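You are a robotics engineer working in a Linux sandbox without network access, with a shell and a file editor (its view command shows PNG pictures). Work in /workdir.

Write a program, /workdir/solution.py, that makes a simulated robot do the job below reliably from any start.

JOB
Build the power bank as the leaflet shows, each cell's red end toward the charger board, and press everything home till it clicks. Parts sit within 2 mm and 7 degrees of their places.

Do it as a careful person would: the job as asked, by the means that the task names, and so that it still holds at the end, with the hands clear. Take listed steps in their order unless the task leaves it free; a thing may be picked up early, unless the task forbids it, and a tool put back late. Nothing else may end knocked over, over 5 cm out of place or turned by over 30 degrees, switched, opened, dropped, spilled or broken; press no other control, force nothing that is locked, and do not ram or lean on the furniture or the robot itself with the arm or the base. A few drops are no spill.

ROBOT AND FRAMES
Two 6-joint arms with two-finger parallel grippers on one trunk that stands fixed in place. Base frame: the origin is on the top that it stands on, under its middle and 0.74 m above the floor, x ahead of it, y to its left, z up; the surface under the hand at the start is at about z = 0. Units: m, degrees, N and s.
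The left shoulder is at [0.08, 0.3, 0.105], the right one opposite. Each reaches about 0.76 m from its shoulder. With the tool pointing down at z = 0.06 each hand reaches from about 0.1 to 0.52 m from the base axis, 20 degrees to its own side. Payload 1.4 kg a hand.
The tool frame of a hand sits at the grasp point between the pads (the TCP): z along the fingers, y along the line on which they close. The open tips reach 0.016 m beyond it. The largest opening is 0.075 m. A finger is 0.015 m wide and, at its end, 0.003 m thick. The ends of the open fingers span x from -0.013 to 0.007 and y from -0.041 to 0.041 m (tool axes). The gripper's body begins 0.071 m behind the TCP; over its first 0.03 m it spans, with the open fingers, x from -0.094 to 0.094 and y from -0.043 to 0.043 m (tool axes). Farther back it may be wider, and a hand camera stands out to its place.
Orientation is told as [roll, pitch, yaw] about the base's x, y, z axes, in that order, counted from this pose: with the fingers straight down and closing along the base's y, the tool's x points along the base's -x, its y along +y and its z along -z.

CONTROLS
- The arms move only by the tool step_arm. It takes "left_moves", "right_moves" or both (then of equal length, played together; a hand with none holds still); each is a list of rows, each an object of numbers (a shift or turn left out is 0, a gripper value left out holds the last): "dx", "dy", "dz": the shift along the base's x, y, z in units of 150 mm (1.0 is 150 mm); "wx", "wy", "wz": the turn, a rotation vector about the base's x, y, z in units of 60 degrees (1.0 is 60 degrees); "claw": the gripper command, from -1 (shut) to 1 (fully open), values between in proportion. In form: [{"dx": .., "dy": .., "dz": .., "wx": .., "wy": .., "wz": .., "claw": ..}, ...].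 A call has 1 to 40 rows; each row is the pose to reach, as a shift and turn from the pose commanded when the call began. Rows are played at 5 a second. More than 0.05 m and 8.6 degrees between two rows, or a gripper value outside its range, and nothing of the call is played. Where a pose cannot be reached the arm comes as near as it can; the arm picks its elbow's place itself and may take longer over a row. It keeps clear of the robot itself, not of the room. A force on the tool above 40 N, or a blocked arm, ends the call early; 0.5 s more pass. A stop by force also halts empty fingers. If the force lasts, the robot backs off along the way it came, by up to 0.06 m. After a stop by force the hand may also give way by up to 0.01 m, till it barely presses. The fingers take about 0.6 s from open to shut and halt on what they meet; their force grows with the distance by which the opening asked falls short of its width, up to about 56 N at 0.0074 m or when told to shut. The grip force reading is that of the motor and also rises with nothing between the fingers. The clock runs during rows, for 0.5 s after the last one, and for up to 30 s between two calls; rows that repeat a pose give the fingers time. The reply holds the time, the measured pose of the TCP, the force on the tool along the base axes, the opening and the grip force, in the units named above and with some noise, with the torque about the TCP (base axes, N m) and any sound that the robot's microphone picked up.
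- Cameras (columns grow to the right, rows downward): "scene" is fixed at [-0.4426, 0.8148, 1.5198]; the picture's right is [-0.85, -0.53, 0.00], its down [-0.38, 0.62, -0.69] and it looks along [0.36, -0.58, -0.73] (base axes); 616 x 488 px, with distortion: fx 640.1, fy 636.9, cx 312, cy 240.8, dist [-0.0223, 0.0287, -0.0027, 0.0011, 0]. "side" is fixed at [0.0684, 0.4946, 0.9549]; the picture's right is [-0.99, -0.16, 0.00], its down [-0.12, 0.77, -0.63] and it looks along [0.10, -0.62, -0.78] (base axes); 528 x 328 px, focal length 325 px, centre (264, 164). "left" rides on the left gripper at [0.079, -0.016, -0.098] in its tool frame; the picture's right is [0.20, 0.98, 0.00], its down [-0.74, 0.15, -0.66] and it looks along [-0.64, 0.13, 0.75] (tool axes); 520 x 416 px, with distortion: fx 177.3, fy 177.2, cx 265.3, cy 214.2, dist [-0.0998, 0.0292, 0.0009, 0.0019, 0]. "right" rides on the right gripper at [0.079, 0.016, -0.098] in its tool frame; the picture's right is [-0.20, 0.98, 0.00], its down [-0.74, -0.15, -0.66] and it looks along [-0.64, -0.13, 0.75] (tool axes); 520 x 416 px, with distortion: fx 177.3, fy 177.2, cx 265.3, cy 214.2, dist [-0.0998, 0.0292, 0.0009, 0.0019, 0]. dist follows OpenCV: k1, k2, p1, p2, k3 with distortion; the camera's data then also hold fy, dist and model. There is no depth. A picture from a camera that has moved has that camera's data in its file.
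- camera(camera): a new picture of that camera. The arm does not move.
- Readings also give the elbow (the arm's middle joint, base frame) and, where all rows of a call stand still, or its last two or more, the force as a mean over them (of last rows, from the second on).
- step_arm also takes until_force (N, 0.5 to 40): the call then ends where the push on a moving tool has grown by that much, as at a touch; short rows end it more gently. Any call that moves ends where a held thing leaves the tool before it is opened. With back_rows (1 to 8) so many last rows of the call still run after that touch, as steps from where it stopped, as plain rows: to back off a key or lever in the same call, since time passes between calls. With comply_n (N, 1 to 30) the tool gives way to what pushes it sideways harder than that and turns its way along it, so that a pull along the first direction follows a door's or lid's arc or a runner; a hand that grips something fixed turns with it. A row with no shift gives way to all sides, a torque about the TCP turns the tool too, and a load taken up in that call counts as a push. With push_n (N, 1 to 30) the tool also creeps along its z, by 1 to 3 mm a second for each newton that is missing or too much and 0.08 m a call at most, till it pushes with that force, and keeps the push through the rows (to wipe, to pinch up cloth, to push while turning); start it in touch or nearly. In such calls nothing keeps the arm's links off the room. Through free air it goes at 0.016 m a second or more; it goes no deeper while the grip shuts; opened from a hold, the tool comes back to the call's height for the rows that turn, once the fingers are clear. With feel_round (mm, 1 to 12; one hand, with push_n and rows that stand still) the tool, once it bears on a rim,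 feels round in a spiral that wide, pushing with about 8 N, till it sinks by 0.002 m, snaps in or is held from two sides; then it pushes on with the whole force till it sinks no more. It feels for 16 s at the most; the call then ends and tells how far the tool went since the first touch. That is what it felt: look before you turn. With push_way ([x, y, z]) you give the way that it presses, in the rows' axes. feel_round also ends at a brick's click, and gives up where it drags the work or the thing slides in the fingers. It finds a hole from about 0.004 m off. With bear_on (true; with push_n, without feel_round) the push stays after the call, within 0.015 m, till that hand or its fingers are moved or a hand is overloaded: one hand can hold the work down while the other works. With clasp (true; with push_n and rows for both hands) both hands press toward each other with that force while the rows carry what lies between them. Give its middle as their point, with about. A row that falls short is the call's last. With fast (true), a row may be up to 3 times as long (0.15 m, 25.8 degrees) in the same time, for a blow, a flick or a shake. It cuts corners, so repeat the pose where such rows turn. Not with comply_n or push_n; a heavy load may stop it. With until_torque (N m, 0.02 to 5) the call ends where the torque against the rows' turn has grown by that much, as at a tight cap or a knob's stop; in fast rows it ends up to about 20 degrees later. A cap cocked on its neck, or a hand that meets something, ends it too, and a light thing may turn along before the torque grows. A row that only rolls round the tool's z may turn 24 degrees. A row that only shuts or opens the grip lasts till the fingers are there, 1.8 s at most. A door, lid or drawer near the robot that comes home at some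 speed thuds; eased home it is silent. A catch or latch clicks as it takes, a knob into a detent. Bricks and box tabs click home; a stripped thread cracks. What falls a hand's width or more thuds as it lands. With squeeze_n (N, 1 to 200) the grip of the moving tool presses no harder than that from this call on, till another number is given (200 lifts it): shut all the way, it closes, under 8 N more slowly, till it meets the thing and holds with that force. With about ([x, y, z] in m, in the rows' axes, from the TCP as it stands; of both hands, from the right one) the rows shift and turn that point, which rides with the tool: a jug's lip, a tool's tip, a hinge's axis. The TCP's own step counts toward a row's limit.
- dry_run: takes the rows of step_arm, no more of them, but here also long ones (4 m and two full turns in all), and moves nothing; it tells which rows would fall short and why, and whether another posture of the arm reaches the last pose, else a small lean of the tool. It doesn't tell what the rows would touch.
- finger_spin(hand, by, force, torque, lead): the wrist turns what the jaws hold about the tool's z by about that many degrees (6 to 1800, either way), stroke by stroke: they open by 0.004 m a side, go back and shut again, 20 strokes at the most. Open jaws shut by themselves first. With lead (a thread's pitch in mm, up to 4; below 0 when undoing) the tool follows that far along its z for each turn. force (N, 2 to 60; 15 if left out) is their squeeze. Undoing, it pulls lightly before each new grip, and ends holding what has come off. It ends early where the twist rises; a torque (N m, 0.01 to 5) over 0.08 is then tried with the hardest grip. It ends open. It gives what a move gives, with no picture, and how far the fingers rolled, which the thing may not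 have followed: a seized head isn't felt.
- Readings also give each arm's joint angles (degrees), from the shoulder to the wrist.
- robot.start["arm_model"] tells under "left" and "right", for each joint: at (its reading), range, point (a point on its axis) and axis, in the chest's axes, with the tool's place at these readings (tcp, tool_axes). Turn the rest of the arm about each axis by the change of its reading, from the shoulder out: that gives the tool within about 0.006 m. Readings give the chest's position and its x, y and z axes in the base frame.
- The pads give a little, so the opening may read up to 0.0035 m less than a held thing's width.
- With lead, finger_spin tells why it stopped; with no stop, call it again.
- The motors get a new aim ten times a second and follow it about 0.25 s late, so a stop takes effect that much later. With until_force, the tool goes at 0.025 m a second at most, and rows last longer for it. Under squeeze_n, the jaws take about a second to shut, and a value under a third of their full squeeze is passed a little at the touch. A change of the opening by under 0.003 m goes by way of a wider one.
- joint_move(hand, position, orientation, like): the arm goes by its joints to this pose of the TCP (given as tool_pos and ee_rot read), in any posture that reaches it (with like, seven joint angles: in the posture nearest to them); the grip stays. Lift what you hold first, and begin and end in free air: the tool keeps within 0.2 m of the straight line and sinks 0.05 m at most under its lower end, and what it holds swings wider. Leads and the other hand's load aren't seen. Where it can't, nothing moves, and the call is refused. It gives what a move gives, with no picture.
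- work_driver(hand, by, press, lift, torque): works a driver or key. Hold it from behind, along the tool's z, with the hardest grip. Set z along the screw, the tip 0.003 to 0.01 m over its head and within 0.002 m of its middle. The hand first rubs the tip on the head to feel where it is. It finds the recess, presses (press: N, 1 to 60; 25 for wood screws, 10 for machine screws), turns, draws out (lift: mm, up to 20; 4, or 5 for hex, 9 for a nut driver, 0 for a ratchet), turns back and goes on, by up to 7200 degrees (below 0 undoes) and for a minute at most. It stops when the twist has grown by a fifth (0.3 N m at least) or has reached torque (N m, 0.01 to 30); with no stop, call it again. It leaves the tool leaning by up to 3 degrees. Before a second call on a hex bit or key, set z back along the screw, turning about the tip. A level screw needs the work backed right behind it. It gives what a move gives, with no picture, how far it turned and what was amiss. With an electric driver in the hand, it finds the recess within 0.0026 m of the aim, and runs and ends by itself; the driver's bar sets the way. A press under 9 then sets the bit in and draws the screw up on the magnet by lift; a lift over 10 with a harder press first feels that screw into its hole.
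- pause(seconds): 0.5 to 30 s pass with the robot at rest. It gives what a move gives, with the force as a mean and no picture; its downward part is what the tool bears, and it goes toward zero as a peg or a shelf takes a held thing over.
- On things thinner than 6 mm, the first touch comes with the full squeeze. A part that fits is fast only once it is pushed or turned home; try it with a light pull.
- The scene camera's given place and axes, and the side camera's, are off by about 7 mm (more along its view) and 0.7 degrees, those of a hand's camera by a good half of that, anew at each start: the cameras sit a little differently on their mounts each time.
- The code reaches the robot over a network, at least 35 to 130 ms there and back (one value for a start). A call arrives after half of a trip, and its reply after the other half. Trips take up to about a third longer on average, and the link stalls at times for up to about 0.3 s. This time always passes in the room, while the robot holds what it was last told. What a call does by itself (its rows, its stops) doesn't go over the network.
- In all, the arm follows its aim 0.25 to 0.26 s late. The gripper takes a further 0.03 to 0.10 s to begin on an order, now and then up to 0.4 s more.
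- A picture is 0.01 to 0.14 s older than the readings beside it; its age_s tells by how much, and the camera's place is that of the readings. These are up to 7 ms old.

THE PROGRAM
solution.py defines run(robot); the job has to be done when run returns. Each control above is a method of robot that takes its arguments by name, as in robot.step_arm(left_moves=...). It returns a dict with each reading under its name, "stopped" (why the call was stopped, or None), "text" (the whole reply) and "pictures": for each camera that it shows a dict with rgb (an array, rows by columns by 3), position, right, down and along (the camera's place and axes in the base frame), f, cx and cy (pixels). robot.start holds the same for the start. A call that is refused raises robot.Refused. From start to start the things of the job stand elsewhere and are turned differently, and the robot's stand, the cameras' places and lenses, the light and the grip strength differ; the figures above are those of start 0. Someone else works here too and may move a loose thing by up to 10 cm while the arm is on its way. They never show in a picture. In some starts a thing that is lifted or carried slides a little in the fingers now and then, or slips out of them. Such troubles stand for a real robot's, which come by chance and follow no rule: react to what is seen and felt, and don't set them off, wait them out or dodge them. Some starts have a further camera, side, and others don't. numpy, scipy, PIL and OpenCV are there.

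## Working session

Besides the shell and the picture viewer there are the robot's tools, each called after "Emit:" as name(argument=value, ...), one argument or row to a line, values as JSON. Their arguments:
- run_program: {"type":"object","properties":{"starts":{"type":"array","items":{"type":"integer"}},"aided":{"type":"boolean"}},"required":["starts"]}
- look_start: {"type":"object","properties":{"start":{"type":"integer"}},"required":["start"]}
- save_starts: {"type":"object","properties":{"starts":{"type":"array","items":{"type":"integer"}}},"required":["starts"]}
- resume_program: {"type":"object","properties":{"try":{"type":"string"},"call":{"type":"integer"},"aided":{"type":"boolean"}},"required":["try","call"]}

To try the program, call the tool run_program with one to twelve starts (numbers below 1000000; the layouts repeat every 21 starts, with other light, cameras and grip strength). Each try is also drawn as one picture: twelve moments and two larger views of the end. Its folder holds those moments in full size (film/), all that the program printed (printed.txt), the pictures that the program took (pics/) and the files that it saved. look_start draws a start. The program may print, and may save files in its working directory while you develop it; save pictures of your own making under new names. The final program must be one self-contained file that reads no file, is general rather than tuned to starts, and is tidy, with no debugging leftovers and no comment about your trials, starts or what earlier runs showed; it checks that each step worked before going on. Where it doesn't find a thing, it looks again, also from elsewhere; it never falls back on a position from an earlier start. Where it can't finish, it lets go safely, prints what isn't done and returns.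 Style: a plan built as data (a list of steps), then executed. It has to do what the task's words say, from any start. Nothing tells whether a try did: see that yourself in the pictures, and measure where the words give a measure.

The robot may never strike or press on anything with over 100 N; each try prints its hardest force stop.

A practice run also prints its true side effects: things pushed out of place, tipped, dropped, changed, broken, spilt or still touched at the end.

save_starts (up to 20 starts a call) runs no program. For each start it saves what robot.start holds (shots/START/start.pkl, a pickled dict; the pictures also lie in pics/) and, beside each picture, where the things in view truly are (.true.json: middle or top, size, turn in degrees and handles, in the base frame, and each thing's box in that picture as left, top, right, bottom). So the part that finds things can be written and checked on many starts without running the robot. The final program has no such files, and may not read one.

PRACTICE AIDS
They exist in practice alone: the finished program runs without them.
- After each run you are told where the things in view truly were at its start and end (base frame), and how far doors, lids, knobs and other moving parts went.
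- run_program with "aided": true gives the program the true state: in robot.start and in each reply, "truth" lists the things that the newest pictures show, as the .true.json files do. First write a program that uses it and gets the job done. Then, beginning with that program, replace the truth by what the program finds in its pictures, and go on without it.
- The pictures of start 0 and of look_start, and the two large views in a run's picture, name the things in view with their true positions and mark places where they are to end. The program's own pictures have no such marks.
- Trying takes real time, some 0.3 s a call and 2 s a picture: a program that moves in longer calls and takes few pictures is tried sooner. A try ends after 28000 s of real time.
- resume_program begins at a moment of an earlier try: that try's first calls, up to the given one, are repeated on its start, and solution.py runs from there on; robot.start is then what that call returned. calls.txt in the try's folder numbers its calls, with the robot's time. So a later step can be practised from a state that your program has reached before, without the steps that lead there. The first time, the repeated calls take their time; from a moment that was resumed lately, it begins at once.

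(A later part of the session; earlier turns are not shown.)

```bash
cd /workdir && cat src/d_arm.py src/e_kit.py src/f_room.py
```

```text
# ---------------------------------------------------------------- the arm

JOINTS = [0, 1, 3, 4, 5, 6]
STIFFNESS = np.array([85, 85, 85, 10, 10, 10]) * np.pi / 180 * 1000
DRAG = np.array([0.3, 0.42, 0.55, 0.45, 0.4, 0.35])
SHIVER = np.array([1.3, 1.7, -1.7, 1.3, -1.3, 1.3])


class Chain:
    """The arm's kinematics, with errors: offsets of the joints, the stand's height and lean, the sag."""

    # Joint offsets, their sag under the hand's weight, the stand's height and lean, the hand's mounting.
    DOUBTS = np.array([3, 3, 3, 3, 3, 0.2, 0.2, 1.5, 1.5, 3, 0.5, 0.5, 1.5, 1, 1.5, 0.3, 0.3])

    def __init__(self, start):
        model, chest = start['arm_model']['right'], np.array(start['chest position'])
        self.zero, self.limits = np.array(model['at'])[JOINTS], np.array(model['range'])[JOINTS]
        self.points = 1000 * (np.array(model['point'])[JOINTS] + chest)
        self.axes = unit(np.array(model['axis'])[JOINTS])
        self.rest = from_axes(1000 * (model['tcp'] + chest), *model['tool_axes']) @ TIP
        self.foot = self.points[0] * (1, 1, 0)
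        self.set_errors(np.zeros(len(self.DOUBTS)))

    def set_errors(self, errors):
        self.errors = errors
        self.offsets, self.sag = np.r_[0, errors[:5]], np.r_[0, errors[5:9], 0]
        self.stand = frame((0, 0, errors[9]), (*errors[10:12], 0))
        self.hand = self.rest @ frame(errors[12:15], (*errors[15:17], 0))

    def stiff_links(self, angles):
        pose, points, axes = self.stand, [], []
        for point, axis, angle in zip(self.points, self.axes, np.radians(angles)):
            points.append(pose[:3, :3] @ point + pose[:3, 3])
            axes.append(pose[:3, :3] @ axis)
            turn = np.eye(4)
            turn[:3, :3] = cv2.Rodrigues(axis * angle)[0]
            turn[:3, 3] = point - turn[:3, :3] @ point
            pose = pose @ turn
        return pose @ self.hand, np.array(points), np.array(axes)

    def links(self, joints):
        """The hand's pose, and a point on each joint's axis and that axis."""
        angles = joints + self.offsets - self.zero
        pose, points, axes = self.stiff_links(angles)
        if not self.sag.any():
            return pose, points, axes
        levers = carry(pose, (-40, 0, -110)) - points
        return self.stiff_links(angles + self.sag * (levers[:, 0] * axes[:, 1] - levers[:, 1] * axes[:, 0]) / 100)

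    def pose(self, joints):
        return self.links(joints)[0]

    def rates(self, joints):
        """The hand's pose, and the step that it makes for a degree of each joint."""
        pose, points, axes = self.links(joints)
        return pose, np.vstack([np.radians(np.cross(axes, pose[:3, 3] - points)).T, axes.T])

    def solve(self, pose, joints=None):
        """The joint angles for a pose of the hand, or None."""
        if joints is None:
            wrist = carry(pose, (-45, 0, -150)) - self.foot
            swing = heading(wrist)
            joints = np.array([swing, 15, 95, 60, 90, wrapped(swing - heading(np.cross(pose[:3, 1], UP)))])
        for _ in range(20):
            now, rates = self.rates(joints)
            error = offset(pose, now)
            if np.abs(error).max() < 1e-3:
                return joints
            change = np.linalg.solve(rates.T @ rates + 1e-5 * np.eye(6), rates.T @ error)
            joints = joints + change * min(1, 30 / np.abs(change).max())
        return None

    def calibrate(self, sights):
        """Fits the errors to sights of one thing at rest: pairs of a view and the thing's fit there."""
        held = [inverse(view.hand) @ fit.pose for view, fit in sights]
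        weights = [np.linalg.cholesky(np.linalg.inv(fit.doubt + spread(0.5, 0.5, 0.5, 0.2, 0.2, 0.2))).T
                   for _, fit in sights]

        def thing(guess):
            return frame((guess[0], guess[1], 0), (0, 0, guess[2]))

        def misfit(guess):
            self.set_errors(guess[3:])
            return np.concatenate([weight @ offset(self.pose(view.joints) @ lay, thing(guess))
                                   for (view, _), lay, weight in zip(sights, held, weights)])

        first = sights[0][1].pose
        guess = np.r_[first[:2, 3], heading(first[:3, 0]), self.errors]
        prior = np.diag(np.r_[0, 0, 0, self.DOUBTS ** -2.0])
        for width in (1000, 1000, 10, 4, 3):
            gaps = misfit(guess)
            slopes = np.array([misfit(guess + 0.05 * step) - gaps for step in np.eye(len(guess))]) / 0.05
            trust = np.repeat(1 / (1 + (length(gaps.reshape(-1, 6)) / width) ** 2), 6)
            guess = guess - np.linalg.solve(slopes * trust @ slopes.T + prior, slopes * trust @ gaps + prior @ guess)
        return thing(guess), length(misfit(guess).reshape(-1, 6))

    def slack(self, joints):
        return np.minimum(joints - self.limits[:, 0], self.limits[:, 1] - joints).min()


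class Arm:
    """The right arm. Its soft joints are steered one by one, allowing for their friction."""

    def __init__(self, robot):
        self.robot = robot
        self.told, self.chain = Chain(robot.start), Chain(robot.start)
        self.read(robot.start)
        self.aim, self.goal = self.reading, self.joints
        self.trim = np.zeros(6)
        self.clicks = 0

    def read(self, reply):
        turn = Rotation.from_euler('xyz', reply['right_ee_rot'], degrees=True).as_rotvec(degrees=True)
        self.reading = frame(1000 * np.array(reply['right_tool_pos']), turn) @ DOWN
        rough = np.array(reply['right_joint angles'])[JOINTS]
        joints = self.told.solve(self.reading @ TIP, rough)
        self.joints = rough if joints is None else joints
        self.opening = 1000 * reply['right_width']
        self.force = np.array(reply.get('right_mean force', reply['right_force']))

    @property
    def pose(self):
        return self.chain.pose(self.joints)

    def solve(self, pose):
        joints = self.chain.solve(pose, self.goal)
        if joints is None:
            raise Trouble('a pose is out of reach')
        return joints

    def rows(self, poses, opening=None):
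        claw = {} if opening is None else {'claw': float(np.clip(opening / 37.5 - 1, -1, 1))}
        steps = [offset(pose, self.aim) / np.repeat((150, 60), 3) for pose in poses]
        return [dict(zip(('dx', 'dy', 'dz', 'wx', 'wy', 'wz'), step.tolist()), **claw) for step in steps]

    def allows(self, path, opening=None):
        """Whether the robot itself finds the path, and a shiver at its end, in reach and clear of its body."""
        path = path[::-(len(path) // 36 + 1)][::-1] + [path[-1] + SHIVER, path[-1] - SHIVER]
        rows = self.rows([self.told.pose(joints) @ inverse(TIP) for joints in path], opening)
        return 'fall short' not in self.robot.dry_run(right_moves=rows)['text']

    def play(self, path, opening=None, **options):
        """Sends the joint angles of the path as rows; tells whether all of them were played."""
        poses, last = [], self.aim
        for joints in path:
            pose = self.told.pose(joints + self.trim) @ inverse(TIP)
            step = offset(pose, last)
            count = int(max(length(step[:3]) / 45, length(step[3:]) / 8)) + 1
            poses += [nudged(last, step * (k + 1) / count) for k in range(count)]
            last = pose
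        self.goal = path[-1]
        for first in range(0, len(poses), 40):
            some = poses[first:first + 40]
            reply = self.robot.step_arm(right_moves=self.rows(some, opening), **options)
            self.read(reply)
            self.clicks += reply['text'].count('click')
            if reply['stopped'] or 'out of reach' in reply['text'] or 'would meet' in reply['text']:
                self.aim, self.goal = self.reading, self.joints
                return False
            self.aim = some[-1]
        return True

    def glide(self, pose, opening=None, pace=8, push=0, start=None):
        """Goes straight to the pose, leading each joint by its friction, and pushes down there (N)."""
        start = self.chain.pose(self.goal) if start is None else start
        step = offset(pose, start)
        count = int(max(length(step[:3]) / pace, length(step[3:]) / 5)) + 1
        path = [self.solve(nudged(start, step * k / count)) for k in range(count + 1)]
        led = [b + DRAG * np.clip((b - a) / (0.1 / count), -1, 1) for a, b in zip(path, path[1:])]
        if push:
            bend = -push * np.degrees(self.chain.rates(path[-1])[1][2]) / STIFFNESS
            led += [led[-1] + bend * share for share in np.linspace(0, 1, int(push / 3) + 2)[1:]]
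        done = self.play(led + led[-1:], opening)
        if done:
            self.goal = path[-1]
        return done

    def shiver(self, joints, opening=None):
        """Goes to the joint angles with a dying shiver, which frees the joints from their friction."""
        return self.play([joints + SHIVER * size * (-1) ** k for k, size in enumerate(np.linspace(1, 0, 12))], opening)

    def settle(self, pose, within=0.7, opening=None, tries=4):
        """Brings the fingertips to the pose, as read from the joints; returns how far off they stay."""
        joints = self.solve(pose)
        for _ in range(tries):
            if not self.shiver(joints, opening):
                raise Trouble('the arm was stopped')
            error = offset(self.pose, pose)
            if length(error[:3]) < 4:
                self.trim = np.clip(self.trim + 0.3 * (joints - self.joints), -0.8, 0.8)
            if length(error[:2]) < within and abs(error[2]) < 2 * within:
                break
        return length(error[:2])

    def grip(self, opening, squeeze=None, rows=4):
        """Moves the fingers alone."""
        reply = self.robot.step_arm(right_moves=self.rows([self.aim] * rows, opening), **({'squeeze_n': squeeze} if squeeze else {}))
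        self.read(reply)
        self.clicks += reply['text'].count('click')
        if reply['stopped']:
            self.aim, self.goal = self.reading, self.joints


# ---------------------------------------------------------------- the kit

@dataclass
class Hint:
    """A patch of colour that gives a part away: its sizes, where on the part it lies, and the
    headings that the part may have, counted from the patch's."""
    colour: str
    long: tuple
    short: tuple
    anchor: tuple
    headings: tuple


def around(*middles, reach=5):
    return tuple(m + d for m in middles for d in (-reach, 0, reach))


def strip_hints(colour):
    return [Hint(colour, (42, 85), (1, 50), (0, 0, 10), around(90, reach=6))]


HINTS = {
    'shell': [Hint('white', (110, 260), (45, 130), (0, 0, 15), around(0, reach=4) + (-9, 9))],
    'lid': [Hint('blue', (120, 225), (45, 105), (0, 0, 5), around(0, 180, reach=4))],
    'cell': [Hint('green', (38, 90), (10, 40), (4, 0, 0), around(0, 180, reach=8)),
             Hint('red', (8, 36), (4, 26), (-28.5, 0, 0), tuple(range(0, 360, 12)))],
    'strap': [Hint('orange', (45, 90), (7, 36), (0, 0, 5), around(90))],
    'board': [Hint('silver', (9, 30), (7, 24), (-4.5, y, 8), around(0, 90, 180, 270, reach=12)) for y in (-21, 21)],
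    'display': [Hint('cyan', (7, 28), (4, 22), (0, 0, 16), tuple(range(0, 180, 12)))],
    'cap': [Hint('blue', (6, 34), (4, 18), (0, 0, 8), (0,))],
    'red strip': strip_hints('red'), 'yellow strip': strip_hints('yellow'), 'black strip': strip_hints('shade'),
}

# The heights at which a part's frame may lie: on its holder or a tray, or on the table.
LEVELS = {
    'shell': (0,), 'lid': (16.4, 0), 'cell': (9, 15), 'strap': (10, 0), 'board': (13, 0), 'display': (0, 5),
    'cap': (0, 5), 'red strip': (5,), 'yellow strip': (5,), 'black strip': (5,),
}

# Points that show more of a colour than those opposite, and so tell a part's two ends apart.
TELLS = {
    'shell': ('red', PLUS_SIGNS),
    'lid': ('gap', np.array([(x, y, 5.4) for x in (-76, -72) for y in (-1, 3, 7)])),
}

LOOSE = spread(10, 10, 3, 2, 2, 10)


def merit(fit):
    return fit.support * fit.seen ** 0.3


def best_fit(view, kind, poses, span, doubt=LOOSE, others=(), reach=4):
    """The best fit that starts from one of the poses, or None if the picture bears none out."""
    shape, fits = SHAPES[kind], []
    for pose in view.search(shape, poses, span, others):
        fit = view.fit(shape, pose, doubt, others, reach=reach)
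        if fit.support > 0.6 and fit.seen > 0.35 and view.likeness(shape, fit.pose, others) > 0.5:
            fits.append(fit)
    return max(fits, key=merit, default=None)


def right_way_round(view, kind, fit):
    """Turns the fit end for end if need be; tells whether the picture settles that."""
    if kind not in TELLS:
        return True
    colour, points = TELLS[kind]
    ends = [carry(fit.pose, points * (s, s, 1)) for s in (1, -1)]
    tints = [view.tint_at(p[seen], colour).mean() if (seen := view.in_sight(p)).sum() >= 3 else np.nan for p in ends]
    if tints[1] > tints[0]:
        fit.pose = fit.pose @ frame(turn=(0, 0, 180))
    return abs(tints[1] - tints[0]) > 12


def sightings(view, kind, wanted, doubt=LOOSE, reach=4):
    """Fits of all the parts of a kind that the view shows at places that are wanted."""
    found = []
    for hint in HINTS[kind]:
        levels = LEVELS[kind]
        for middle, long, short, angle in view.patches(hint.colour, levels[0] + hint.anchor[2]):
            known = any(SHAPES[kind].distance(carry(inverse(f.pose), middle)) < 5 for f in found)
            if known or not (hint.long[0] < long < hint.long[1] and hint.short[0] < short < hint.short[1] and wanted(middle)):
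                continue
            spots = [view.on_level(view.pixels(middle), level + hint.anchor[2]) for level in levels]
            poses = [frame(spot, (0, 0, angle + turn)) @ frame(-np.array(hint.anchor))
                     for spot in spots for turn in hint.headings]
            fit = best_fit(view, kind, poses, 5 + 0.1 * long, doubt, reach=reach)
            if fit and right_way_round(view, kind, fit):
                found.append(fit)
    return found


# ---------------------------------------------------------------- the room

# Balls that cover the hand but for its fingers: middle, radius, and the radius kept from the arm itself.
HAND_BALLS = np.array([(77, 16, -100, 23, 23), (-45, 0, -110, 48, 0), (-17, 36, -80, 26, 45), (-17, -36, -80, 26, 45),
                       (-15, 45, -55, 20, 28), (-15, -45, -55, 20, 28), (-45, 42, -65, 20, 0), (-45, -42, -65, 20, 0)], float)
LEAFLET_LEAN = np.radians(22)
CRUISE = 42


def load_of(opening, kind=None, hold=None):
    """The corners of the fingers, and of the part that they hold, in the hand's frame."""
    fingers = [finger_points(side, opening)[:2].reshape(-1, 3) for side in (-1, 1)]
    return np.vstack(fingers + ([carry(inverse(hold), SHAPES[kind].corners)] if kind else []))


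def distance_to_segment(points, a, b):
    share = np.clip((points - a) @ (b - a) / ((b - a) @ (b - a)), 0, 1)
    return length(points - a - share[:, None] * (b - a))


class Room:
    """What the arm keeps clear of. Until the wall and the leaflets are seen, it assumes them close by."""

    def __init__(self, chain):
        self.chain = chain
        self.wall = frame((300, -630, 0), (0, 0, -90))
        self.stand = frame((470, -300, 0))
        self.leaflets = np.arange(-500, 700, 10.0)

    def measure(self, views):
        """Finds the lines where the table meets the wall and the leaflets; their x points off the table."""
        self.wall = self.border(views, -90, range(270, 520, 4), np.arange(20, 420, 8.0)) @ frame((10, 0, 0))
        self.stand = self.border(views, 0, range(380, 560, 4), np.arange(-280, 100, 8.0))
        along = np.arange(-500, 700, 10.0)
        behind = carry(self.stand, [(x, y, 0) for y in along for x in (12, 20, 28)])
        self.leaflets = along[~(share_shown(views, 'table', behind).reshape(-1, 3).mean(1) > 0.6)]

    def border(self, views, way, distances, along):
        best, distances = [], np.array(distances)
        for turn in np.arange(-8, 8.1, 1):
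            line_frame = frame(self.chain.foot, (0, 0, way + turn))
            points = carry(line_frame, [(x, y, 0) for x in distances for y in along])
            table = share_shown(views, 'table', points).reshape(len(distances), -1)
            steps = np.nan_to_num(table[:-4] + table[1:-3] - table[3:-1] - table[4:]).mean(1) / 2
            best.append((steps.max(), line_frame @ frame((distances[steps.argmax() + 2], 0, 0))))
        contrast, pose = max(best, key=lambda b: b[0])
        if contrast < 0.15:
            raise Trouble("the table's border was not seen")
        return pose

    def gaps(self, points):
        """How far each point is from the wall, the leaflets and the mast."""
        x, y, z = carry(inverse(self.stand), points).T
        before = z * np.sin(LEAFLET_LEAN) - x * np.cos(LEAFLET_LEAN)
        beside = np.abs(y[:, None] - np.r_[self.leaflets, 1e4]).min(1) - 10
        return np.min([-carry(inverse(self.wall), points)[:, 0], np.maximum(before, beside), length(points[:, :2]) - 62], 0)

    def gap(self, joints, load):
        """The least room that the arm has, and its load: the corners of the fingers and of what they hold."""
        hand, points, _ = self.chain.links(joints)
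        balls, sizes, load = carry(hand, HAND_BALLS[:, :3]), HAND_BALLS[:, 3], carry(hand, load)
        column = self.chain.foot, self.chain.foot + (0, 0, 70)
        return np.concatenate([
            self.gaps(points[2:]) - (45, 48, 55, 45), self.gaps(balls) - sizes, self.gaps(load), balls[:, 2] - sizes,
            distance_to_segment(balls, *column) - HAND_BALLS[:, 4] - 30, distance_to_segment(load, *column) - 38,
            distance_to_segment(balls, points[1], points[2]) - HAND_BALLS[:, 4] - 27]).min()

    def strain(self, pose, load):
        """How awkward a pose of the hand is; inf if the arm cannot take it."""
        joints = self.chain.solve(pose)
        if joints is None:
            return np.inf
        slack, gap = self.chain.slack(joints), self.gap(joints, load)
        if slack < 2.5 or gap < 8:
            return np.inf
        return abs(joints[5]) / 60 + np.exp((10 - slack) / 5) + np.exp((25 - gap) / 10)

    def leg(self, a, b):
        """Joint angles from a to b, along which the fingertips' height changes evenly."""
        ends = self.chain.pose(a), self.chain.pose(b)
        count = int(max(np.abs(b - a).max() / 7, length(ends[1][:3, 3] - ends[0][:3, 3]) / 35)) + 2
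        path = []
        for share in np.sin(np.linspace(0, np.pi / 2, count + 1)[1:]) * 0.4 + np.linspace(0, 0.6, count + 1)[1:]:
            joints = a + share * (b - a)
            pose = self.chain.pose(joints)
            lack = ends[0][2, 3] + share * (ends[1][2, 3] - ends[0][2, 3]) - pose[2, 3]
            level = self.chain.solve(raised(pose, lack), joints)
            path.append(level if level is not None and (lack > 0 or self.chain.slack(level) > 2) else joints)
        return path

    def routes(self, start, goal, load):
        """The clear ways between two sets of joint angles: direct, or by poses nearer to the middle."""
        def hub(joints):
            swing = np.clip(joints[0], -30, 30)
            pose = frame(self.chain.foot + 240 * direction(swing) + (0, 0, 70), (0, 0, swing - joints[5])) @ DOWN
            return self.chain.solve(pose, np.r_[swing, 10, 100, 60, 90, joints[5]])

        least = min(self.gap(start, load) - 3, self.gap(goal, load) - 3, 15)
        for stops in ([], [hub(start)], [hub(goal)], [hub(start), hub(goal)]):
            stops = [start, *stops, goal]
            path = [joints for a, b in zip(stops, stops[1:]) for joints in self.leg(a, b)]
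            if all(self.gap(joints, load) > least for joints in path):
                yield path


def share_shown(views, colour, points):
    """For each point, the share of the views that show the colour there, the nearer ones counting more."""
    shown = np.array([view.shows(colour, points) for view in views])
    weights = np.array([length(points - view.camera[:3, 3]) ** -4 for view in views]) * np.isfinite(shown)
    return np.nansum(shown * weights, 0) / np.where(weights.any(0), weights.sum(0), np.nan)
```

```bash
cd /workdir && cat src/g_grips.py src/h_bench.py
```

```text
# ---------------------------------------------------------------- grips

@dataclass
class Grip:
    """A way to hold a part: between which point's sides, turned how, how wide, and how far the tips
    reach beyond that point. One that does not fit serves only to move the part."""
    point: tuple
    yaw: float
    width: float
    depth: float
    fits: bool = True
    cost: float = 0.0

    def hold(self, pitch=0, roll=0, skew=0):
        """The hand's pose in the part's frame."""
        return (frame(self.point, (0, 0, self.yaw + skew)) @ DOWN @ frame(turn=(0, pitch, 0)) @ frame(turn=(roll, 0, 0)) @
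                frame((0, 0, self.depth)))


def both_ways(point, yaw, *rest, **options):
    return [Grip(point, yaw + turn, *rest, **options) for turn in (0, 180)]


STRIP_GRIPS = both_ways((0, 0, 14.5), 90, 3, 2)
GRIPS = {
    'board': both_ways((-3, 0, 6.5), 0, 54.6, 1.3),
    'cap': [Grip((0, 0, 11), 0, 8, 3)],
    'display': [Grip((0, y, 12), 90, 14, 3, cost=abs(y) / 4) for y in (-3, 0, 3)] + [Grip((0, 0, 11), 0, 18, 3, False)],
    'red strip': STRIP_GRIPS, 'yellow strip': STRIP_GRIPS, 'black strip': STRIP_GRIPS,
    'cell': both_ways((0, 0, 0), 0, 18, 3) + both_ways((0, 0, 0), 90, 65, 3, False) +
            [grip for x in (-16, 16) for grip in both_ways((x, 0, 0), 0, 18, 3, cost=2)],
    'strap': [Grip((0, 0, 5), 90, 14, 2), Grip((0, 0, 5), 0, 68, 2, cost=1)],
    'lid': both_ways((0, 0, 4), 0, 68, 2),
}

# The turns about its upright axis that leave a part as it is.
TWINS = {'cap': range(0, 360, 15), 'display': (0, 180), 'strap': (0, 180),
         'red strip': (0, 180), 'yellow strip': (0, 180), 'black strip': (0, 180)}

# How far the hand may pitch, roll and skew from a grip. The pads square the part up as they close.
LEANS = {
    'lid': ((0,), (0,), (0,)), 'board': ((0, 12), (0,), (0,)), 'strap': ((0, 12, 24), (0, 10), (0,)),
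    'cell': ((0, 12, 24, 35), (0, 12, 24), (0,)), 'cap': ((0, 12, 24, 35), (0, 10, 20), (0,)),
    'display': ((0, 12, 24, 33), (0, 10, 20), (0, 22)),
}


def either_way(angles):
    return sorted({side * angle for angle in angles for side in (-1, 1)})


def twins(kind, pose):
    return [pose @ frame(turn=(0, 0, turn)) for turn in TWINS.get(kind, (0,))]


def finger_room(hand, openings, others, floor=-100):
    """The least distance of the fingers, and of the rest of the hand, from the other shapes and the floor."""
    skin = [SKIN[s] + (0, s * opening / 2, 0) for s in (-1, 1) for opening in openings]
    points = carry(hand, np.vstack(skin + [HAND_BALLS[:, :3]]))
    sizes = np.r_[np.zeros(len(points) - len(HAND_BALLS)), HAND_BALLS[:, 3]]
    gaps = [(shape.distance(carry(inverse(pose), points)) - sizes).min() for shape, pose in others
            if (length(points - carry(pose, shape.middle)) - sizes).min() < shape.radius + 3]
    return min(gaps + [points[:, 2].min() - floor])


def underside(kind, pose):
    return carry(pose, SHAPES[kind].corners)[:, 2].min()


def drawn_back(hand, load, height):
    """The hand drawn back along its fingers until none of its load is under that height."""
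    lack = max(0, height - carry(hand, load)[:, 2].min())
    return hand @ frame((0, 0, lack / hand[2, 2]))


@dataclass
class Pick:
    """A grip on a part: the hand's pose in the part's frame, its opening, and its hold once the part is lifted."""
    grip: Grip
    reach: np.ndarray
    opening: float
    hold: np.ndarray
    cost: float


def picks(room, kind, pose, others):
    """The picks that the arm can make, roughly the easiest first."""
    leans = itertools.product(*map(either_way, LEANS.get(kind, ((0, 12, 24), (0,), (0,)))))
    ways = [(grip.cost + sum((np.abs(lean) / (12, 8, 7)) ** 1.5), grip, lean) for lean in leans for grip in GRIPS[kind]]
    floor = min(underside(kind, pose), 5) - 0.5
    for cost, grip, lean in sorted(ways, key=lambda way: way[0]):
        width = grip.width + abs(lean[2]) / 5
        load = load_of(min(width + 8, 75))
        for twin in twins(kind, np.eye(4)):
            reach = twin @ grip.hold(*lean)
            strain = room.strain(pose @ reach, load)
            if strain < np.inf and room.strain(drawn_back(pose @ reach, load, CRUISE + 8), load) < np.inf:
                for spare in (6, 4, 2.2):
                    opening = min(width + 2 * spare, 75)
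                    if finger_room(pose @ reach, (opening, grip.width), others, floor) > 0.6:
                        yield Pick(grip, reach, opening, grip.hold(lean[0]), cost + strain + (6 - spare) / 2)
                        break


def drop_height(hand, width, others):
    """How far above this pose the fingers must stay so that they have room to let go."""
    for height in np.arange(0, 22, 0.5):
        if finger_room(raised(hand, height), (width + 2,), others) > 0.4:
            return height
    return np.inf


def landing(room, kind, hold, width, seat, others):
    """The best of the poses in which the part, held so, can be seated: its cost, and that pose."""
    load = load_of(width, kind, hold)
    options = [(room.strain(twin @ hold, load), twin) for twin in twins(kind, seat)]
    options = [(strain + drop_height(twin @ hold, width, others) / 2, twin) for strain, twin in
               sorted(options, key=lambda option: option[0])[:6]
               if strain < np.inf and room.strain(drawn_back(twin @ hold, load, CRUISE), load) < np.inf]
    return min(options, key=lambda option: option[0], default=(np.inf, seat))


# ---------------------------------------------------------------- the bench

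# Places to look from: bearing and distance from the arm's foot, the hand's yaw and its pitch.
FIRST_LOOKS = [(45, 200, 0, 0), (20, 200, 0, 0), (-5, 200, 0, 0), (-30, 200, 0, 0)]
FURTHER_LOOKS = [(-55, 200, 0, 0), (-80, 190, 20, 0), (-55, 350, 0, -12), (-35, 400, 0, -15), (-5, 370, 0, -12),
                 (25, 390, 0, -15), (50, 330, 0, -10), (65, 200, 0, 0), (30, 170, 0, 22), (-35, 170, 0, 22)]

# The hand's yaw, pitch and roll, and its distance, for the looks at the shell that calibrate the arm.
TOUR = [(0, 0, 0, 60), (45, -20, 0, 70), (95, 0, 0, 60), (55, 15, 0, 80), (10, 0, 20, 70), (0, 22, 0, 70),
        (-10, 0, -20, 70), (-55, 15, 0, 80), (-95, 0, 0, 60), (-45, -20, 0, 70), (0, -25, 0, 80)]

ROUGH = spread(20, 20, 10, 4, 4, 8)
RESTING = spread(4, 4, 1, 0.6, 0.6, 4)
TABLE = np.stack(np.meshgrid(np.arange(-60, 540, 5.0), np.arange(-740, 100, 5.0), [0], indexing='ij'), -1)[:, :, 0]


def camera_pose(picture):
    return from_axes(1000 * np.array(picture['position']), picture['right'], picture['down'], picture['along'])


def levelled(pose, height=0):
    return frame((*pose[:2, 3], height), (0, 0, heading(pose[:3, 0])))


@dataclass(eq=False)
class Part:
    kind: str
    pose: np.ndarray
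    worth: float = 0.0

    @property
    def body(self):
        return SHAPES[self.kind], self.pose

    @property
    def middle(self):
        return carry(self.pose, SHAPES[self.kind].middle)


class Bench:
    """Moves the hand about, and keeps what its camera has shown of the things on the table."""

    def __init__(self, robot):
        self.robot, self.arm = robot, Arm(robot)
        self.room = Room(self.arm.chain)
        picture = robot.start['pictures']['right']
        self.lens, self.gains = Lens(picture), np.ones(3, np.float32)
        self.mount = self.given = inverse(self.arm.reading @ TIP) @ camera_pose(picture)
        self.shell = None
        self.loose = []
        self.seated = []
        self.held = None
        self.bare = np.zeros(TABLE.shape[:2], bool)

    def assembly(self):
        """The shell and what is seated in it; the seated parts' poses are kept in the shell's frame."""
        return [(SHAPES['shell'], self.shell)] + [(SHAPES[p.kind], self.shell @ p.pose) for p in self.seated]

    def others(self, but=None):
        return self.assembly() + [part.body for part in self.loose if part is not but]

    def load(self, opening=None):
        """The corners of the fingers and of the held part, whose pose is kept in the hand's frame."""
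        opening = max(self.arm.opening, opening or 0)
        return load_of(opening, self.held.kind, inverse(self.held.pose)) if self.held else load_of(opening)

    def in_hand(self, view):
        return [(SHAPES[self.held.kind], view.hand @ self.held.pose)] if self.held else []

    def way(self, pose, opening=None, start=None):
        """Joint angles that lead to the pose over the top of everything on the table."""
        chain, load = self.arm.chain, self.load(opening)
        start = self.arm.goal if start is None else start
        up = chain.solve(drawn_back(chain.pose(start), load, CRUISE), start)
        over, goal = chain.solve(drawn_back(pose, load, CRUISE)), chain.solve(pose)
        if over is None or goal is None:
            raise Unreachable('a pose is out of reach')
        up = start if up is None else up
        rise, sink = (self.room.leg(a, b) if np.abs(a - b).max() > 0.3 else [] for a, b in ((start, up), (over, goal)))
        for route in self.room.routes(up, over, load):
            if self.arm.allows(rise + route + sink, opening):
                return rise + route + sink
        raise Unreachable('there is no clear way')

    def travel(self, pose, opening=None):
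        if not self.arm.play(self.way(pose, opening), opening):
            raise Trouble('the arm was stopped on its way')

    def look(self):
        picture = self.robot.camera(camera='right')['pictures']['right']
        joints = self.arm.told.solve(camera_pose(picture) @ inverse(self.given), self.arm.joints)
        view = View(picture['rgb'] * self.gains, self.lens, joints, self.arm.chain.pose(joints), self.mount, self.arm.opening)
        return view

    def looks_from(self, poses, openings=(None,)):
        """The views from those of the poses that the arm can take."""
        for pose, opening in zip(poses, itertools.cycle(openings)):
            if self.room.strain(pose, self.load(opening)) < np.inf:
                with contextlib.suppress(Unreachable):
                    self.travel(pose, opening)
                    yield self.look()

    def outlooks(self, places):
        return [frame(self.arm.chain.foot + distance * direction(bearing) + (0, 0, 110), (0, 0, bearing + yaw)) @
                frame(turn=(0, pitch, 0)) @ DOWN for bearing, distance, yaw, pitch in places]

    def tour(self):
        bearing = heading(self.shell[:3, 3] - self.arm.chain.foot)
        poses = [frame(self.shell[:3, 3] + (0, 0, 24), (0, 0, bearing + yaw)) @ frame(turn=(roll, pitch, 0)) @ DOWN @
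                 frame((-30, 0, -distance)) for yaw, pitch, roll, distance in TOUR]
        return [drawn_back(pose, load_of(75), CRUISE + 25) for pose in poses]

    def get_bearings(self):
        """Finds the camera's true place on the hand, the arm's errors, the room and the parts."""
        views = list(self.looks_from(self.outlooks(FIRST_LOOKS), (75, 15)))
        grey = np.mean([view.rgb[375:410, 260:330].mean((0, 1)) for view in views], 0)
        self.gains = self.gains * (grey.mean() / grey)
        for view in views:
            view.rgb *= grey.mean() / grey
        self.fit_mount(views)
        further = self.looks_from(self.outlooks(FURTHER_LOOKS))
        while not self.calibrate(views):
            views.append(next(further, None))
            if views[-1] is None:
                raise Trouble('the shell is nowhere to be seen')
        for _ in range(4):
            tour = list(self.looks_from(self.tour(), (75, 15)))
            self.fit_mount(views + tour)
            agreeing = self.calibrate(tour + views)
            views = tour + views[:12]
            self.room.measure(views)
            if agreeing >= 10:
                break
            views = list(self.looks_from(self.outlooks(FIRST_LOOKS), (75, 15)))
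            self.calibrate(views)
        else:
            raise Trouble('the views of the shell do not agree')
        further = list(self.looks_from(self.outlooks(FURTHER_LOOKS), (15,)))
        self.room.measure(views + further)
        for view in views[-4:] + further:
            self.notice(view)

    def fit_mount(self, views):
        self.mount = find_mount(views, self.given)
        for view in views:
            view.mount = self.mount

    def calibrate(self, views):
        """Fits the arm's errors and the shell's pose to the views; tells how many of them agree."""
        sights = [(view, fit) for view in views
                  for fit in sightings(view, 'shell', lambda spot: spot[0] < 450 and spot[1] < 0, ROUGH, 6)
                  if fit.support > 0.75 and fit.seen > 0.5]
        if not sights:
            return 0
        self.shell, misfits = self.arm.chain.calibrate(sights)
        for view in views:
            view.hand = self.arm.chain.pose(view.joints)
        return (misfits < 4).sum() if np.mean(misfits < 4) > 0.7 else 1

    def on_table(self, spot):
        """Whether a loose part of the kit can lie at this spot."""
        ahead, aside = carry(inverse(self.room.stand), spot)[:2]
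        free = np.abs(self.room.leaflets - aside).min(initial=99) > 10
        inside = (np.abs(carry(inverse(self.shell), spot)[:2]) < (89, 34)).all()
        return -750 < carry(inverse(self.room.wall), spot)[0] < 0 and ahead < 35 * free and spot[0] > 0 and not inside

    def notice(self, view, within=600):
        """Takes note of the bare table and of the loose parts that the view shows near the hand."""
        self.bare |= view.shows('table', TABLE.reshape(-1, 3)).reshape(self.bare.shape) == 1
        for kind in HINTS:
            if kind != 'shell':
                for fit in sightings(view, kind, lambda spot: self.on_table(spot) and length((spot - view.hand[:3, 3])[:2]) < within):
                    self.note(view, Part(kind, fit.pose), fit)

    def note(self, view, part, fit):
        part.worth = merit(fit) ** 4 * 200 / length(part.middle - view.camera[:3, 3])
        same = [old for old in self.loose if old.kind == part.kind and length((old.middle - part.middle)[:2]) < 16]
        if not same:
            self.loose.append(part)
        elif part.worth > 0.7 * same[0].worth:
            same[0].pose, same[0].worth = part.pose, part.worth

    def find(self, kind):
        """A loose part of that kind, the likeliest first; looks round if none is known."""
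        views = self.looks_from(self.outlooks(FIRST_LOOKS + FURTHER_LOOKS), (15,))
        while not (known := [part for part in self.loose if part.kind == kind]):
            view = next(views, None)
            if view is None:
                raise Trouble(f'no {kind} is to be seen')
            self.notice(view)
        return max(known, key=lambda part: part.worth)

    def confirm(self, part):
        """Looks closely at a loose part and what lies round it; forgets it if it is not there."""
        view = self.look()
        poses = [part.pose @ frame(turn=(0, 0, turn)) for turn in (-6, 0, 6)]
        fit = best_fit(view, part.kind, poses, 12)
        if fit:
            part.pose, part.worth = fit.pose, 9
        else:
            self.loose.remove(part)
        self.notice(view, 110 if fit else 600)
        return fit is not None

    def sight_shell(self, view):
        """Updates the shell's pose from the view; tells whether it shows the shell."""
        others = self.assembly()[1:] + self.in_hand(view)
        level = levelled(self.shell, self.shell[2, 3])
        fit = view.fit(SHAPES['shell'], level, RESTING, others, self.shell)
        for turns, span in (((-3, 0, 3), 8), (range(-12, 13, 3), 25)):
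            if fit.support < 0.88:
                found = best_fit(view, 'shell', [level @ frame(turn=(0, 0, turn)) for turn in turns], span, RESTING, others)
                fit = max(filter(None, (fit, found)), key=merit)
        if fit.support > 0.8:
            self.shell = fit.pose
        return fit.support > 0.8

    def sight_held(self, view, doubt):
        """Updates the held part's pose in the hand from the view; tells whether it shows the part."""
        pose = view.hand @ self.held.pose
        axes = np.kron(np.eye(2), view.hand[:3, :3])
        axes[:3, 3:] = np.radians(np.cross(axes[3:, 3:].T, pose[:3, 3] - view.hand[:3, 3])).T
        fit = view.fit(SHAPES[self.held.kind], pose, axes @ doubt @ axes.T)
        if fit.support > 0.45:
            self.held.pose = inverse(view.hand) @ fit.pose
        return fit.support > 0.45
```

```bash
cd /workdir && cat src/i_work.py src/j_plan.py; cat solution.py; cat w/hook.py; cat w/mk.sh w/lg.sh w/ed.py
```

```text
# ---------------------------------------------------------------- the work

GRIPPED = spread(1.5, 0.3, 1.2, 1, 4, 1)
STEADY = spread(0.7, 0.3, 0.7, 0.7, 2, 0.7)
SETTLED = spread(1.5, 1.5, 2, 4, 4, 4)
SQUEEZE = 15


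@dataclass
class Step:
    """A part to put in: its place in the shell's frame, the height over that place at which it is
    still clear of everything, and the points of it to press on."""
    name: str
    kind: str
    place: tuple
    clear: float
    presses: list


class Builder(Bench):
    def seat(self, step):
        return self.shell @ frame(step.place)

    def choose(self, part, step):
        """The easiest pick of the part, and its turn on the seat; no turn if it cannot go there directly."""
        best, fallback, landings = None, None, {}
        for count, pick in enumerate(picks(self.room, part.kind, part.pose, self.others(part))):
            if fallback is None or pick.cost < fallback.cost:
                fallback = pick
            if pick.grip.fits:
                key = pick.hold.tobytes()
                if key not in landings:
                    landings[key] = landing(self.room, part.kind, pick.hold, pick.grip.width, self.seat(step), self.assembly())
                cost, pose = landings[key]
                if cost + pick.cost < (best[0] if best else np.inf):
                    best = cost + pick.cost, pick, inverse(self.seat(step)) @ pose
            if count > 30:
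                break
        if fallback is None:
            raise Trouble(f'the {part.kind} cannot be reached')
        return best[1:] if best else (fallback, None)

    def approach(self, step):
        """Brings the open hand over a part for the step; returns that part, the pick and its turn."""
        for _ in range(8):
            part = self.find(step.kind)
            pick, turn = self.choose(part, step)
            load, before = load_of(pick.opening), part.pose
            over = drawn_back(part.pose @ pick.reach, load, CRUISE + 8)
            aside = over @ frame((0, 22 * ('strip' in part.kind), 0))
            self.travel(aside if self.room.strain(aside, load) < np.inf else over, pick.opening)
            if self.confirm(part):
                hand = part.pose @ pick.reach
                free = finger_room(hand, (pick.opening, pick.grip.width), self.others(part)) > 0.3
                if free and self.room.strain(hand, load) < np.inf:
                    return part, pick, turn
        raise Trouble(f'no {step.kind} was found to pick up')

    def pick_up(self, part, pick):
        arm, hand = self.arm, part.pose @ pick.reach
        top = carry(part.pose, SHAPES[part.kind].corners)[:, 2].max()
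        near = drawn_back(hand, load_of(pick.opening), top + 6)
        arm.glide(near)
        arm.settle(near, 1.2)
        arm.glide(hand, pace=6)
        if pick.grip.width < 6:
            arm.grip(pick.grip.width + 1.3, SQUEEZE)
        arm.grip(0.8, SQUEEZE)
        if not -4.5 < arm.opening - pick.grip.width < 2:
            arm.grip(pick.opening)
            arm.glide(near)
            raise Trouble(f'the grip on the {part.kind} failed')
        slip = (inverse(hand) @ arm.pose)[:3, 3] * (1, 0, 1)
        self.loose.remove(part)
        self.held = Part(part.kind, inverse(pick.hold @ frame(slip)))
        arm.glide(raised(hand, 10))

    def align(self, step, turn):
        """Brings the held part to just over its seat; returns the hand's pose at the seat."""
        def target():
            return self.seat(step) @ turn @ inverse(self.held.pose)

        self.travel(raised(target(), 40 - underside(step.kind, self.seat(step))))
        view = self.look()
        if not self.sight_held(view, GRIPPED):
            raise Trouble(f'the {step.kind} is not where it was gripped')
        if not self.sight_shell(view):
            raise Trouble('the shell has moved')
        self.arm.glide(raised(target(), step.clear))
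        for _ in range(4):
            self.arm.settle(raised(target(), step.clear), 0.5)
            view = self.look()
            if not (self.sight_held(view, STEADY) and self.sight_shell(view)):
                raise Trouble('the part or the shell has moved')
            if length(offset(view.hand, target())[:2]) < 0.7:
                break
        return target()

    def let_go(self, hand, width, spare):
        self.arm.grip(width + 2 * spare)
        self.held = None
        self.arm.glide(drawn_back(hand, self.load(), 36))

    def insert(self, step, pick, turn):
        hand = self.align(step, turn)
        hand = raised(hand, drop_height(hand, pick.grip.width, self.assembly()))
        self.arm.glide(hand, pace=4)
        self.let_go(hand, pick.grip.width, 1.2)

    def inspect(self, step):
        """How the step's part lies, as a step from its seat in the shell's axes; None if it is not there."""
        view = self.look()
        self.sight_shell(view)
        fit = view.fit(SHAPES[step.kind], self.seat(step), SETTLED, self.assembly())
        return offset(inverse(self.shell) @ fit.pose, frame(step.place)) if fit.support > 0.6 else None

    def press(self, step, point, forces):
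        """Presses on a point of the part with the shut fingertips until it clicks."""
        now, load = self.arm.pose, load_of(0)
        hands = [self.seat(step) @ Grip(point, yaw, 0, 0).hold(pitch) for yaw in range(0, 360, 90) for pitch in (0, -12, 12, -24, 24)]
        costs = [self.room.strain(hand, load) + length(offset(hand, now)[3:]) / 60 + angle_between(hand[:3, 2], -UP) / 6 +
                 9 * (finger_room(hand, (0,), self.assembly()) < 0.3) for hand in hands]
        hand = hands[np.argmin(costs)]
        near = drawn_back(hand, load, hand[2, 3] + 8)
        self.travel(near, 0) if length(offset(near, now)[3:]) > 30 else self.arm.glide(near, 0)
        self.arm.settle(near, 1)
        clicks = self.arm.clicks
        for force in forces:
            self.arm.glide(hand, pace=4, push=force)
            if self.arm.clicks > clicks:
                break
        self.arm.glide(drawn_back(hand, load, 36))
        return self.arm.clicks > clicks

    def do(self, step):
        part, pick, turn = self.approach(step)
        self.pick_up(part, pick)
        self.insert(step, pick, turn)
        self.inspect(step)
        for point in step.presses:
            if self.press(step, point, (4, 8, 13, 19, 26)):
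                break
        self.inspect(step)
        self.seated.append(Part(step.kind, frame(step.place)))


# ---------------------------------------------------------------- the plan

def make_plan():
    plan = [Step('charger board', 'board', (-73.7, 0, 8.4), 20, [(0, 3, 1.6)]),
            Step('button cap', 'cap', (-68.4, -11.2, 10), 12, [(0, 0, 15)]),
            Step('display', 'display', (-73.6, 3, 10), 19, [(0, 0, 15.2)])]
    plan += [Step(kind, kind, (x, 0, 3.9), 24, [(0, 0, 16.5)])
             for kind, x in (('red strip', -56), ('yellow strip', 14), ('black strip', 84))]
    plan += [Step(f'{lane} cell of the {row} row', 'cell', (x, y, 12.9), 24, [(0, 0, 9)])
             for row, x in (('first', -21), ('second', 49)) for lane, y in (('middle', 0), ('right', -22.05), ('left', 22.05))]
    plan += [Step(f'{row} strap', 'strap', (x, 0, 17.7), 10, [(0, 0, 6)]) for row, x in (('first', -21), ('second', 49))]
    return plan + [Step('lid', 'lid', (0, 0, 21), 8, [(0, 0, 5.4)])]


def run(robot):
    builder = Builder(robot)
    builder.get_bearings()
    for step in make_plan():
        builder.do(step)
import sys; sys.path.insert(0,'/workdir/w')
from hook import *
@guarded
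def run(robot):
    b=start(robot); a=b.arm; b.get_bearings(); save(b,'0'); out=[]
    ok=cv2.erode(b.bare.astype(np.uint8),np.ones((9,9),np.uint8))>0; G=TABLE[ok]
    G=G[[all(s.distance(carry(inverse(p),g))>28 for s,p in b.others()) for g in G]]
    rng=np.random.default_rng(1); k=0
    for az in (-65,-30,5,45):
        for r in (150,230,310,390,450)[::1 if k%2 else -1]:
            w=a.chain.foot+r*direction(az); g=G[length(G-w).argmin()]
            if length(g-w)>55: continue
            hand=frame(g,(0,0,az+rng.uniform(-70,70)))@DOWN
            if b.room.strain(raised(hand,5),load_of(0))>6: continue
            try:
                b.travel(raised(hand,16),0); a.glide(raised(hand,-4),pace=4); q1=a.joints; f1=a.force
                a.glide(raised(hand,-4),pace=4,push=5); out.append((q1,f1,a.joints,a.force)); log('touch r%.0f az%.0f'%(length(g-a.chain.foot),heading(g-a.chain.foot)),'%.1f %.1f'%(a.chain.pose(q1)[2,3],f1[2]),'%.1f %.1f'%(a.pose[2,3],a.force[2]))
            except Trouble as e: log(e)
        k+=1
    b.travel(b.outlooks(FIRST_LOOKS)[1]); pickle.dump(out,open('touch.pkl','wb'))
"""Development harness: logging, checkpoints, overlays."""
import sys; sys.path.insert(0,'/workdir/w')
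import pickle, time, os, traceback
import bank
from bank import *
np.set_printoptions(precision=2,suppress=True,linewidth=200)
class Proxy:
    def __init__(s,robot,n=0): s.r=robot; s.n=n; s.start=robot.start; s.Refused=robot.Refused; s.t=0; s.truth=None
    def step_arm(s,**k):
        s.n+=1; r=s.r.step_arm(**k); s.t=r['t']; s.last=r
        s.odd(r)
        return r
    def odd(s,r):
        extra=[l for l in r['text'].split('\n') if not l.startswith(('left_','right_','chest','t:','truth','right joints allow','left joints allow','stops so far')) and l.strip()]
        if r.get('stopped') or extra: log('   !!',r.get('stopped'),extra[:4])
    def camera(s,**k):
        s.n+=1; r=s.r.camera(**k); s.lastcam=r; s.truth=r.get('truth'); return r
    def dry_run(s,**k): s.n+=1; return s.r.dry_run(**k)
    def pause(s,**k): s.n+=1; return s.r.pause(**k)
RAW=[False]; P=[None]; DEPTH=[0]; F=[None]; VIEWS=[]
def log(*a):
    if F[0] is None: F[0]=open('log.txt','w')
    print('[%d %.0fs]'%(P[0].n,P[0].t),*a,file=F[0],flush=True)
def short(x):
    if isinstance(x,np.ndarray) and x.shape==(4,4): return 'P(%.1f,%.1f,%.1f h%.1f t%.1f)'%(*x[:3,3],heading(x[:3,0]),min(angle_between(x[:3,2],UP),angle_between(x[:3,2],-UP)))
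    if isinstance(x,Part): return '%s@%s'%(x.kind,short(x.pose))
    if isinstance(x,Step): return x.name
    if isinstance(x,View): return 'v%d'%getattr(x,'n',-1)
    if isinstance(x,Pick): return 'Pick(%s y%d w%.0f o%.0f c%.1f)'%(short(x.reach),x.grip.yaw,x.grip.width,x.opening,x.cost)
    if isinstance(x,Fit): return 'Fit(%s s%.2f v%.2f)'%(short(x.pose),x.support,x.seen)
    if isinstance(x,(list,tuple)): return '('+' '.join(short(i) for i in x[:6])+')' if len(x)<=6 else '[%d]'%len(x)
    if isinstance(x,np.ndarray): return str(x.round(2)) if x.size<=24 else 'arr'
    if isinstance(x,(float,np.floating)): return '%.2f'%x
    return str(x)[:40]
def trace(cls,name,after=None):
    if not hasattr(cls,name): return
    f=getattr(cls,name)
    def g(self,*a,**k):
        before=' '.join(short(x) for x in a)+' '+' '.join('%s=%s'%(n,short(x)) for n,x in k.items()); DEPTH[0]+=1
        try: r=f(self,*a,**k)
        except Trouble as e:
            DEPTH[0]-=1; log(' '*DEPTH[0]+name,before,'TROUBLE',e); raise
        DEPTH[0]-=1; log(' '*DEPTH[0]+name,before,'->',short(r),after(self,a,k,r) if after else ''); return r
    setattr(cls,name,g)
_look=Bench.look
def look(self):
    v=_look(self); v.n=P[0].n; v.fits=[]; v.truth=P[0].truth; VIEWS.append(v); return v
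Bench.look=look
_fit=View.fit
def fit(self,shape,*a,**k):
    f=_fit(self,shape,*a,**k)
    if hasattr(self,'fits'): self.fits.append(([n for n,s in SHAPES.items() if s is shape][0],f))
    return f
View.fit=fit
def flush():
    for v in VIEWS:
        w=View(np.clip(v.rgb,0,255).round().astype(np.uint8),v.lens,v.joints,v.hand,v.mount,v.opening); w.n,w.fits,w.truth=v.n,v.fits,v.truth
        pickle.dump(w,open('v%d.pkl'%v.n,'wb'))
    VIEWS.clear()
def save(b,tag):
    r=b.robot; b.robot=b.arm.robot=None; pickle.dump((b,r.n),open('state_%s.pkl'%tag,'wb')); b.robot=b.arm.robot=r; flush(); log('=== SAVED',tag,'call',r.n)
def start(robot,state=None):
    if state:
        b,n=pickle.load(open('/workdir/runs/'+state,'rb')); P[0]=b.robot=b.arm.robot=Proxy(robot,n); return b
    P[0]=Proxy(robot); return Builder(P[0])
lastfit=lambda s,a,k,r: short(a[0].fits[-1][1]) if a[0].fits else ''
err=lambda s,a,k,r: 'err %s F %s'%(short(offset(s.pose,a[0])),short(s.force))
for n in ('approach','choose','pick_up','align','insert','press','confirm','find','stage','put_down','let_go','spot_for','recover','fetch'): trace(Builder,n)
trace(Builder,'inspect',lambda s,a,k,r:short(VIEWS[-1].fits[-1][1])+short(VIEWS[-1]))
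trace(Bench,'calibrate',lambda s,a,k,r:short(s.shell)+short(s.arm.chain.errors))
trace(Chain,'calibrate'); trace(Room,'measure',lambda s,a,k,r:short(s.wall)+short(s.stand)+str([(int(a),int(b)) for a,b in zip(s.leaflets,s.leaflets[1:]) if b-a>11]))
trace(Bench,'fit_mount',lambda s,a,k,r:short(offset(s.mount,s.given)))
trace(Bench,'get_bearings',lambda s,a,k,r:'\n'+'\n'.join('     %s %.2f'%(short(p),p.worth) for p in s.loose))
trace(Bench,'sight_shell',lastfit); trace(Bench,'sight_held',lambda s,a,k,r:lastfit(s,a,k,r)+' held '+short(s.held.pose))
trace(Arm,'settle',lambda s,a,k,r:err(s,a,k,r)+' trim '+short(s.trim)); trace(Arm,'glide',err); trace(Arm,'grip',lambda s,a,k,r:'%.1f'%s.opening)
def guarded(f):
    def run(robot):
        t=time.time()
        try: f(robot)
        except Exception: log(traceback.format_exc()); print(traceback.format_exc()[-600:])
        flush(); print('calls',P[0].n,'sim %.0f real %.0f cpu %.0f'%(P[0].t,time.time()-t,time.process_time()))
    return run
cat /workdir/src/*.py > /workdir/w/bank.py
#!/bin/sh
# lg.sh RUN [from-call] [to-call] : condensed log
awk -v a=${2:-0} -v b=${3:-99999} '{n=substr($1,2)+0; if ($1 !~ /^\[/ || (n>=a && n<=b)) print}' /workdir/runs/$(printf %03d $1)_*/log.txt | grep -v -E 'settle.*-> 0\.[0-6]|let_go|find |choose|insert |pick_up|align |sight_shell.*True|-> True err \[ *-?[01]\.[0-9]* +-?[01]\.[0-9]* +-?[01]\..*F \[ ?-?[0-3]\.[0-9]* +-?[0-3]\.[0-9]* +-?[0-2]\.[0-9]* ?\]' | sed -E 's/ +/ /g; s/(err \[ ?[^ ]+ [^ ]+ [^ ]+)[^]]*/\1/; s/ trim.*//' | cut -c1-${W:-190}
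def sub(f,a,b):
    f='/workdir/src/'+f; s=open(f).read(); assert s.count(a)==1,(f,a,s.count(a)); open(f,'w').write(s.replace(a,b))
def between(f,a,b,new):
    f='/workdir/src/'+f; s=open(f).read(); i=s.index(a); j=s.index(b,i) if b else len(s); open(f,'w').write(s[:i]+new+s[j:])
```

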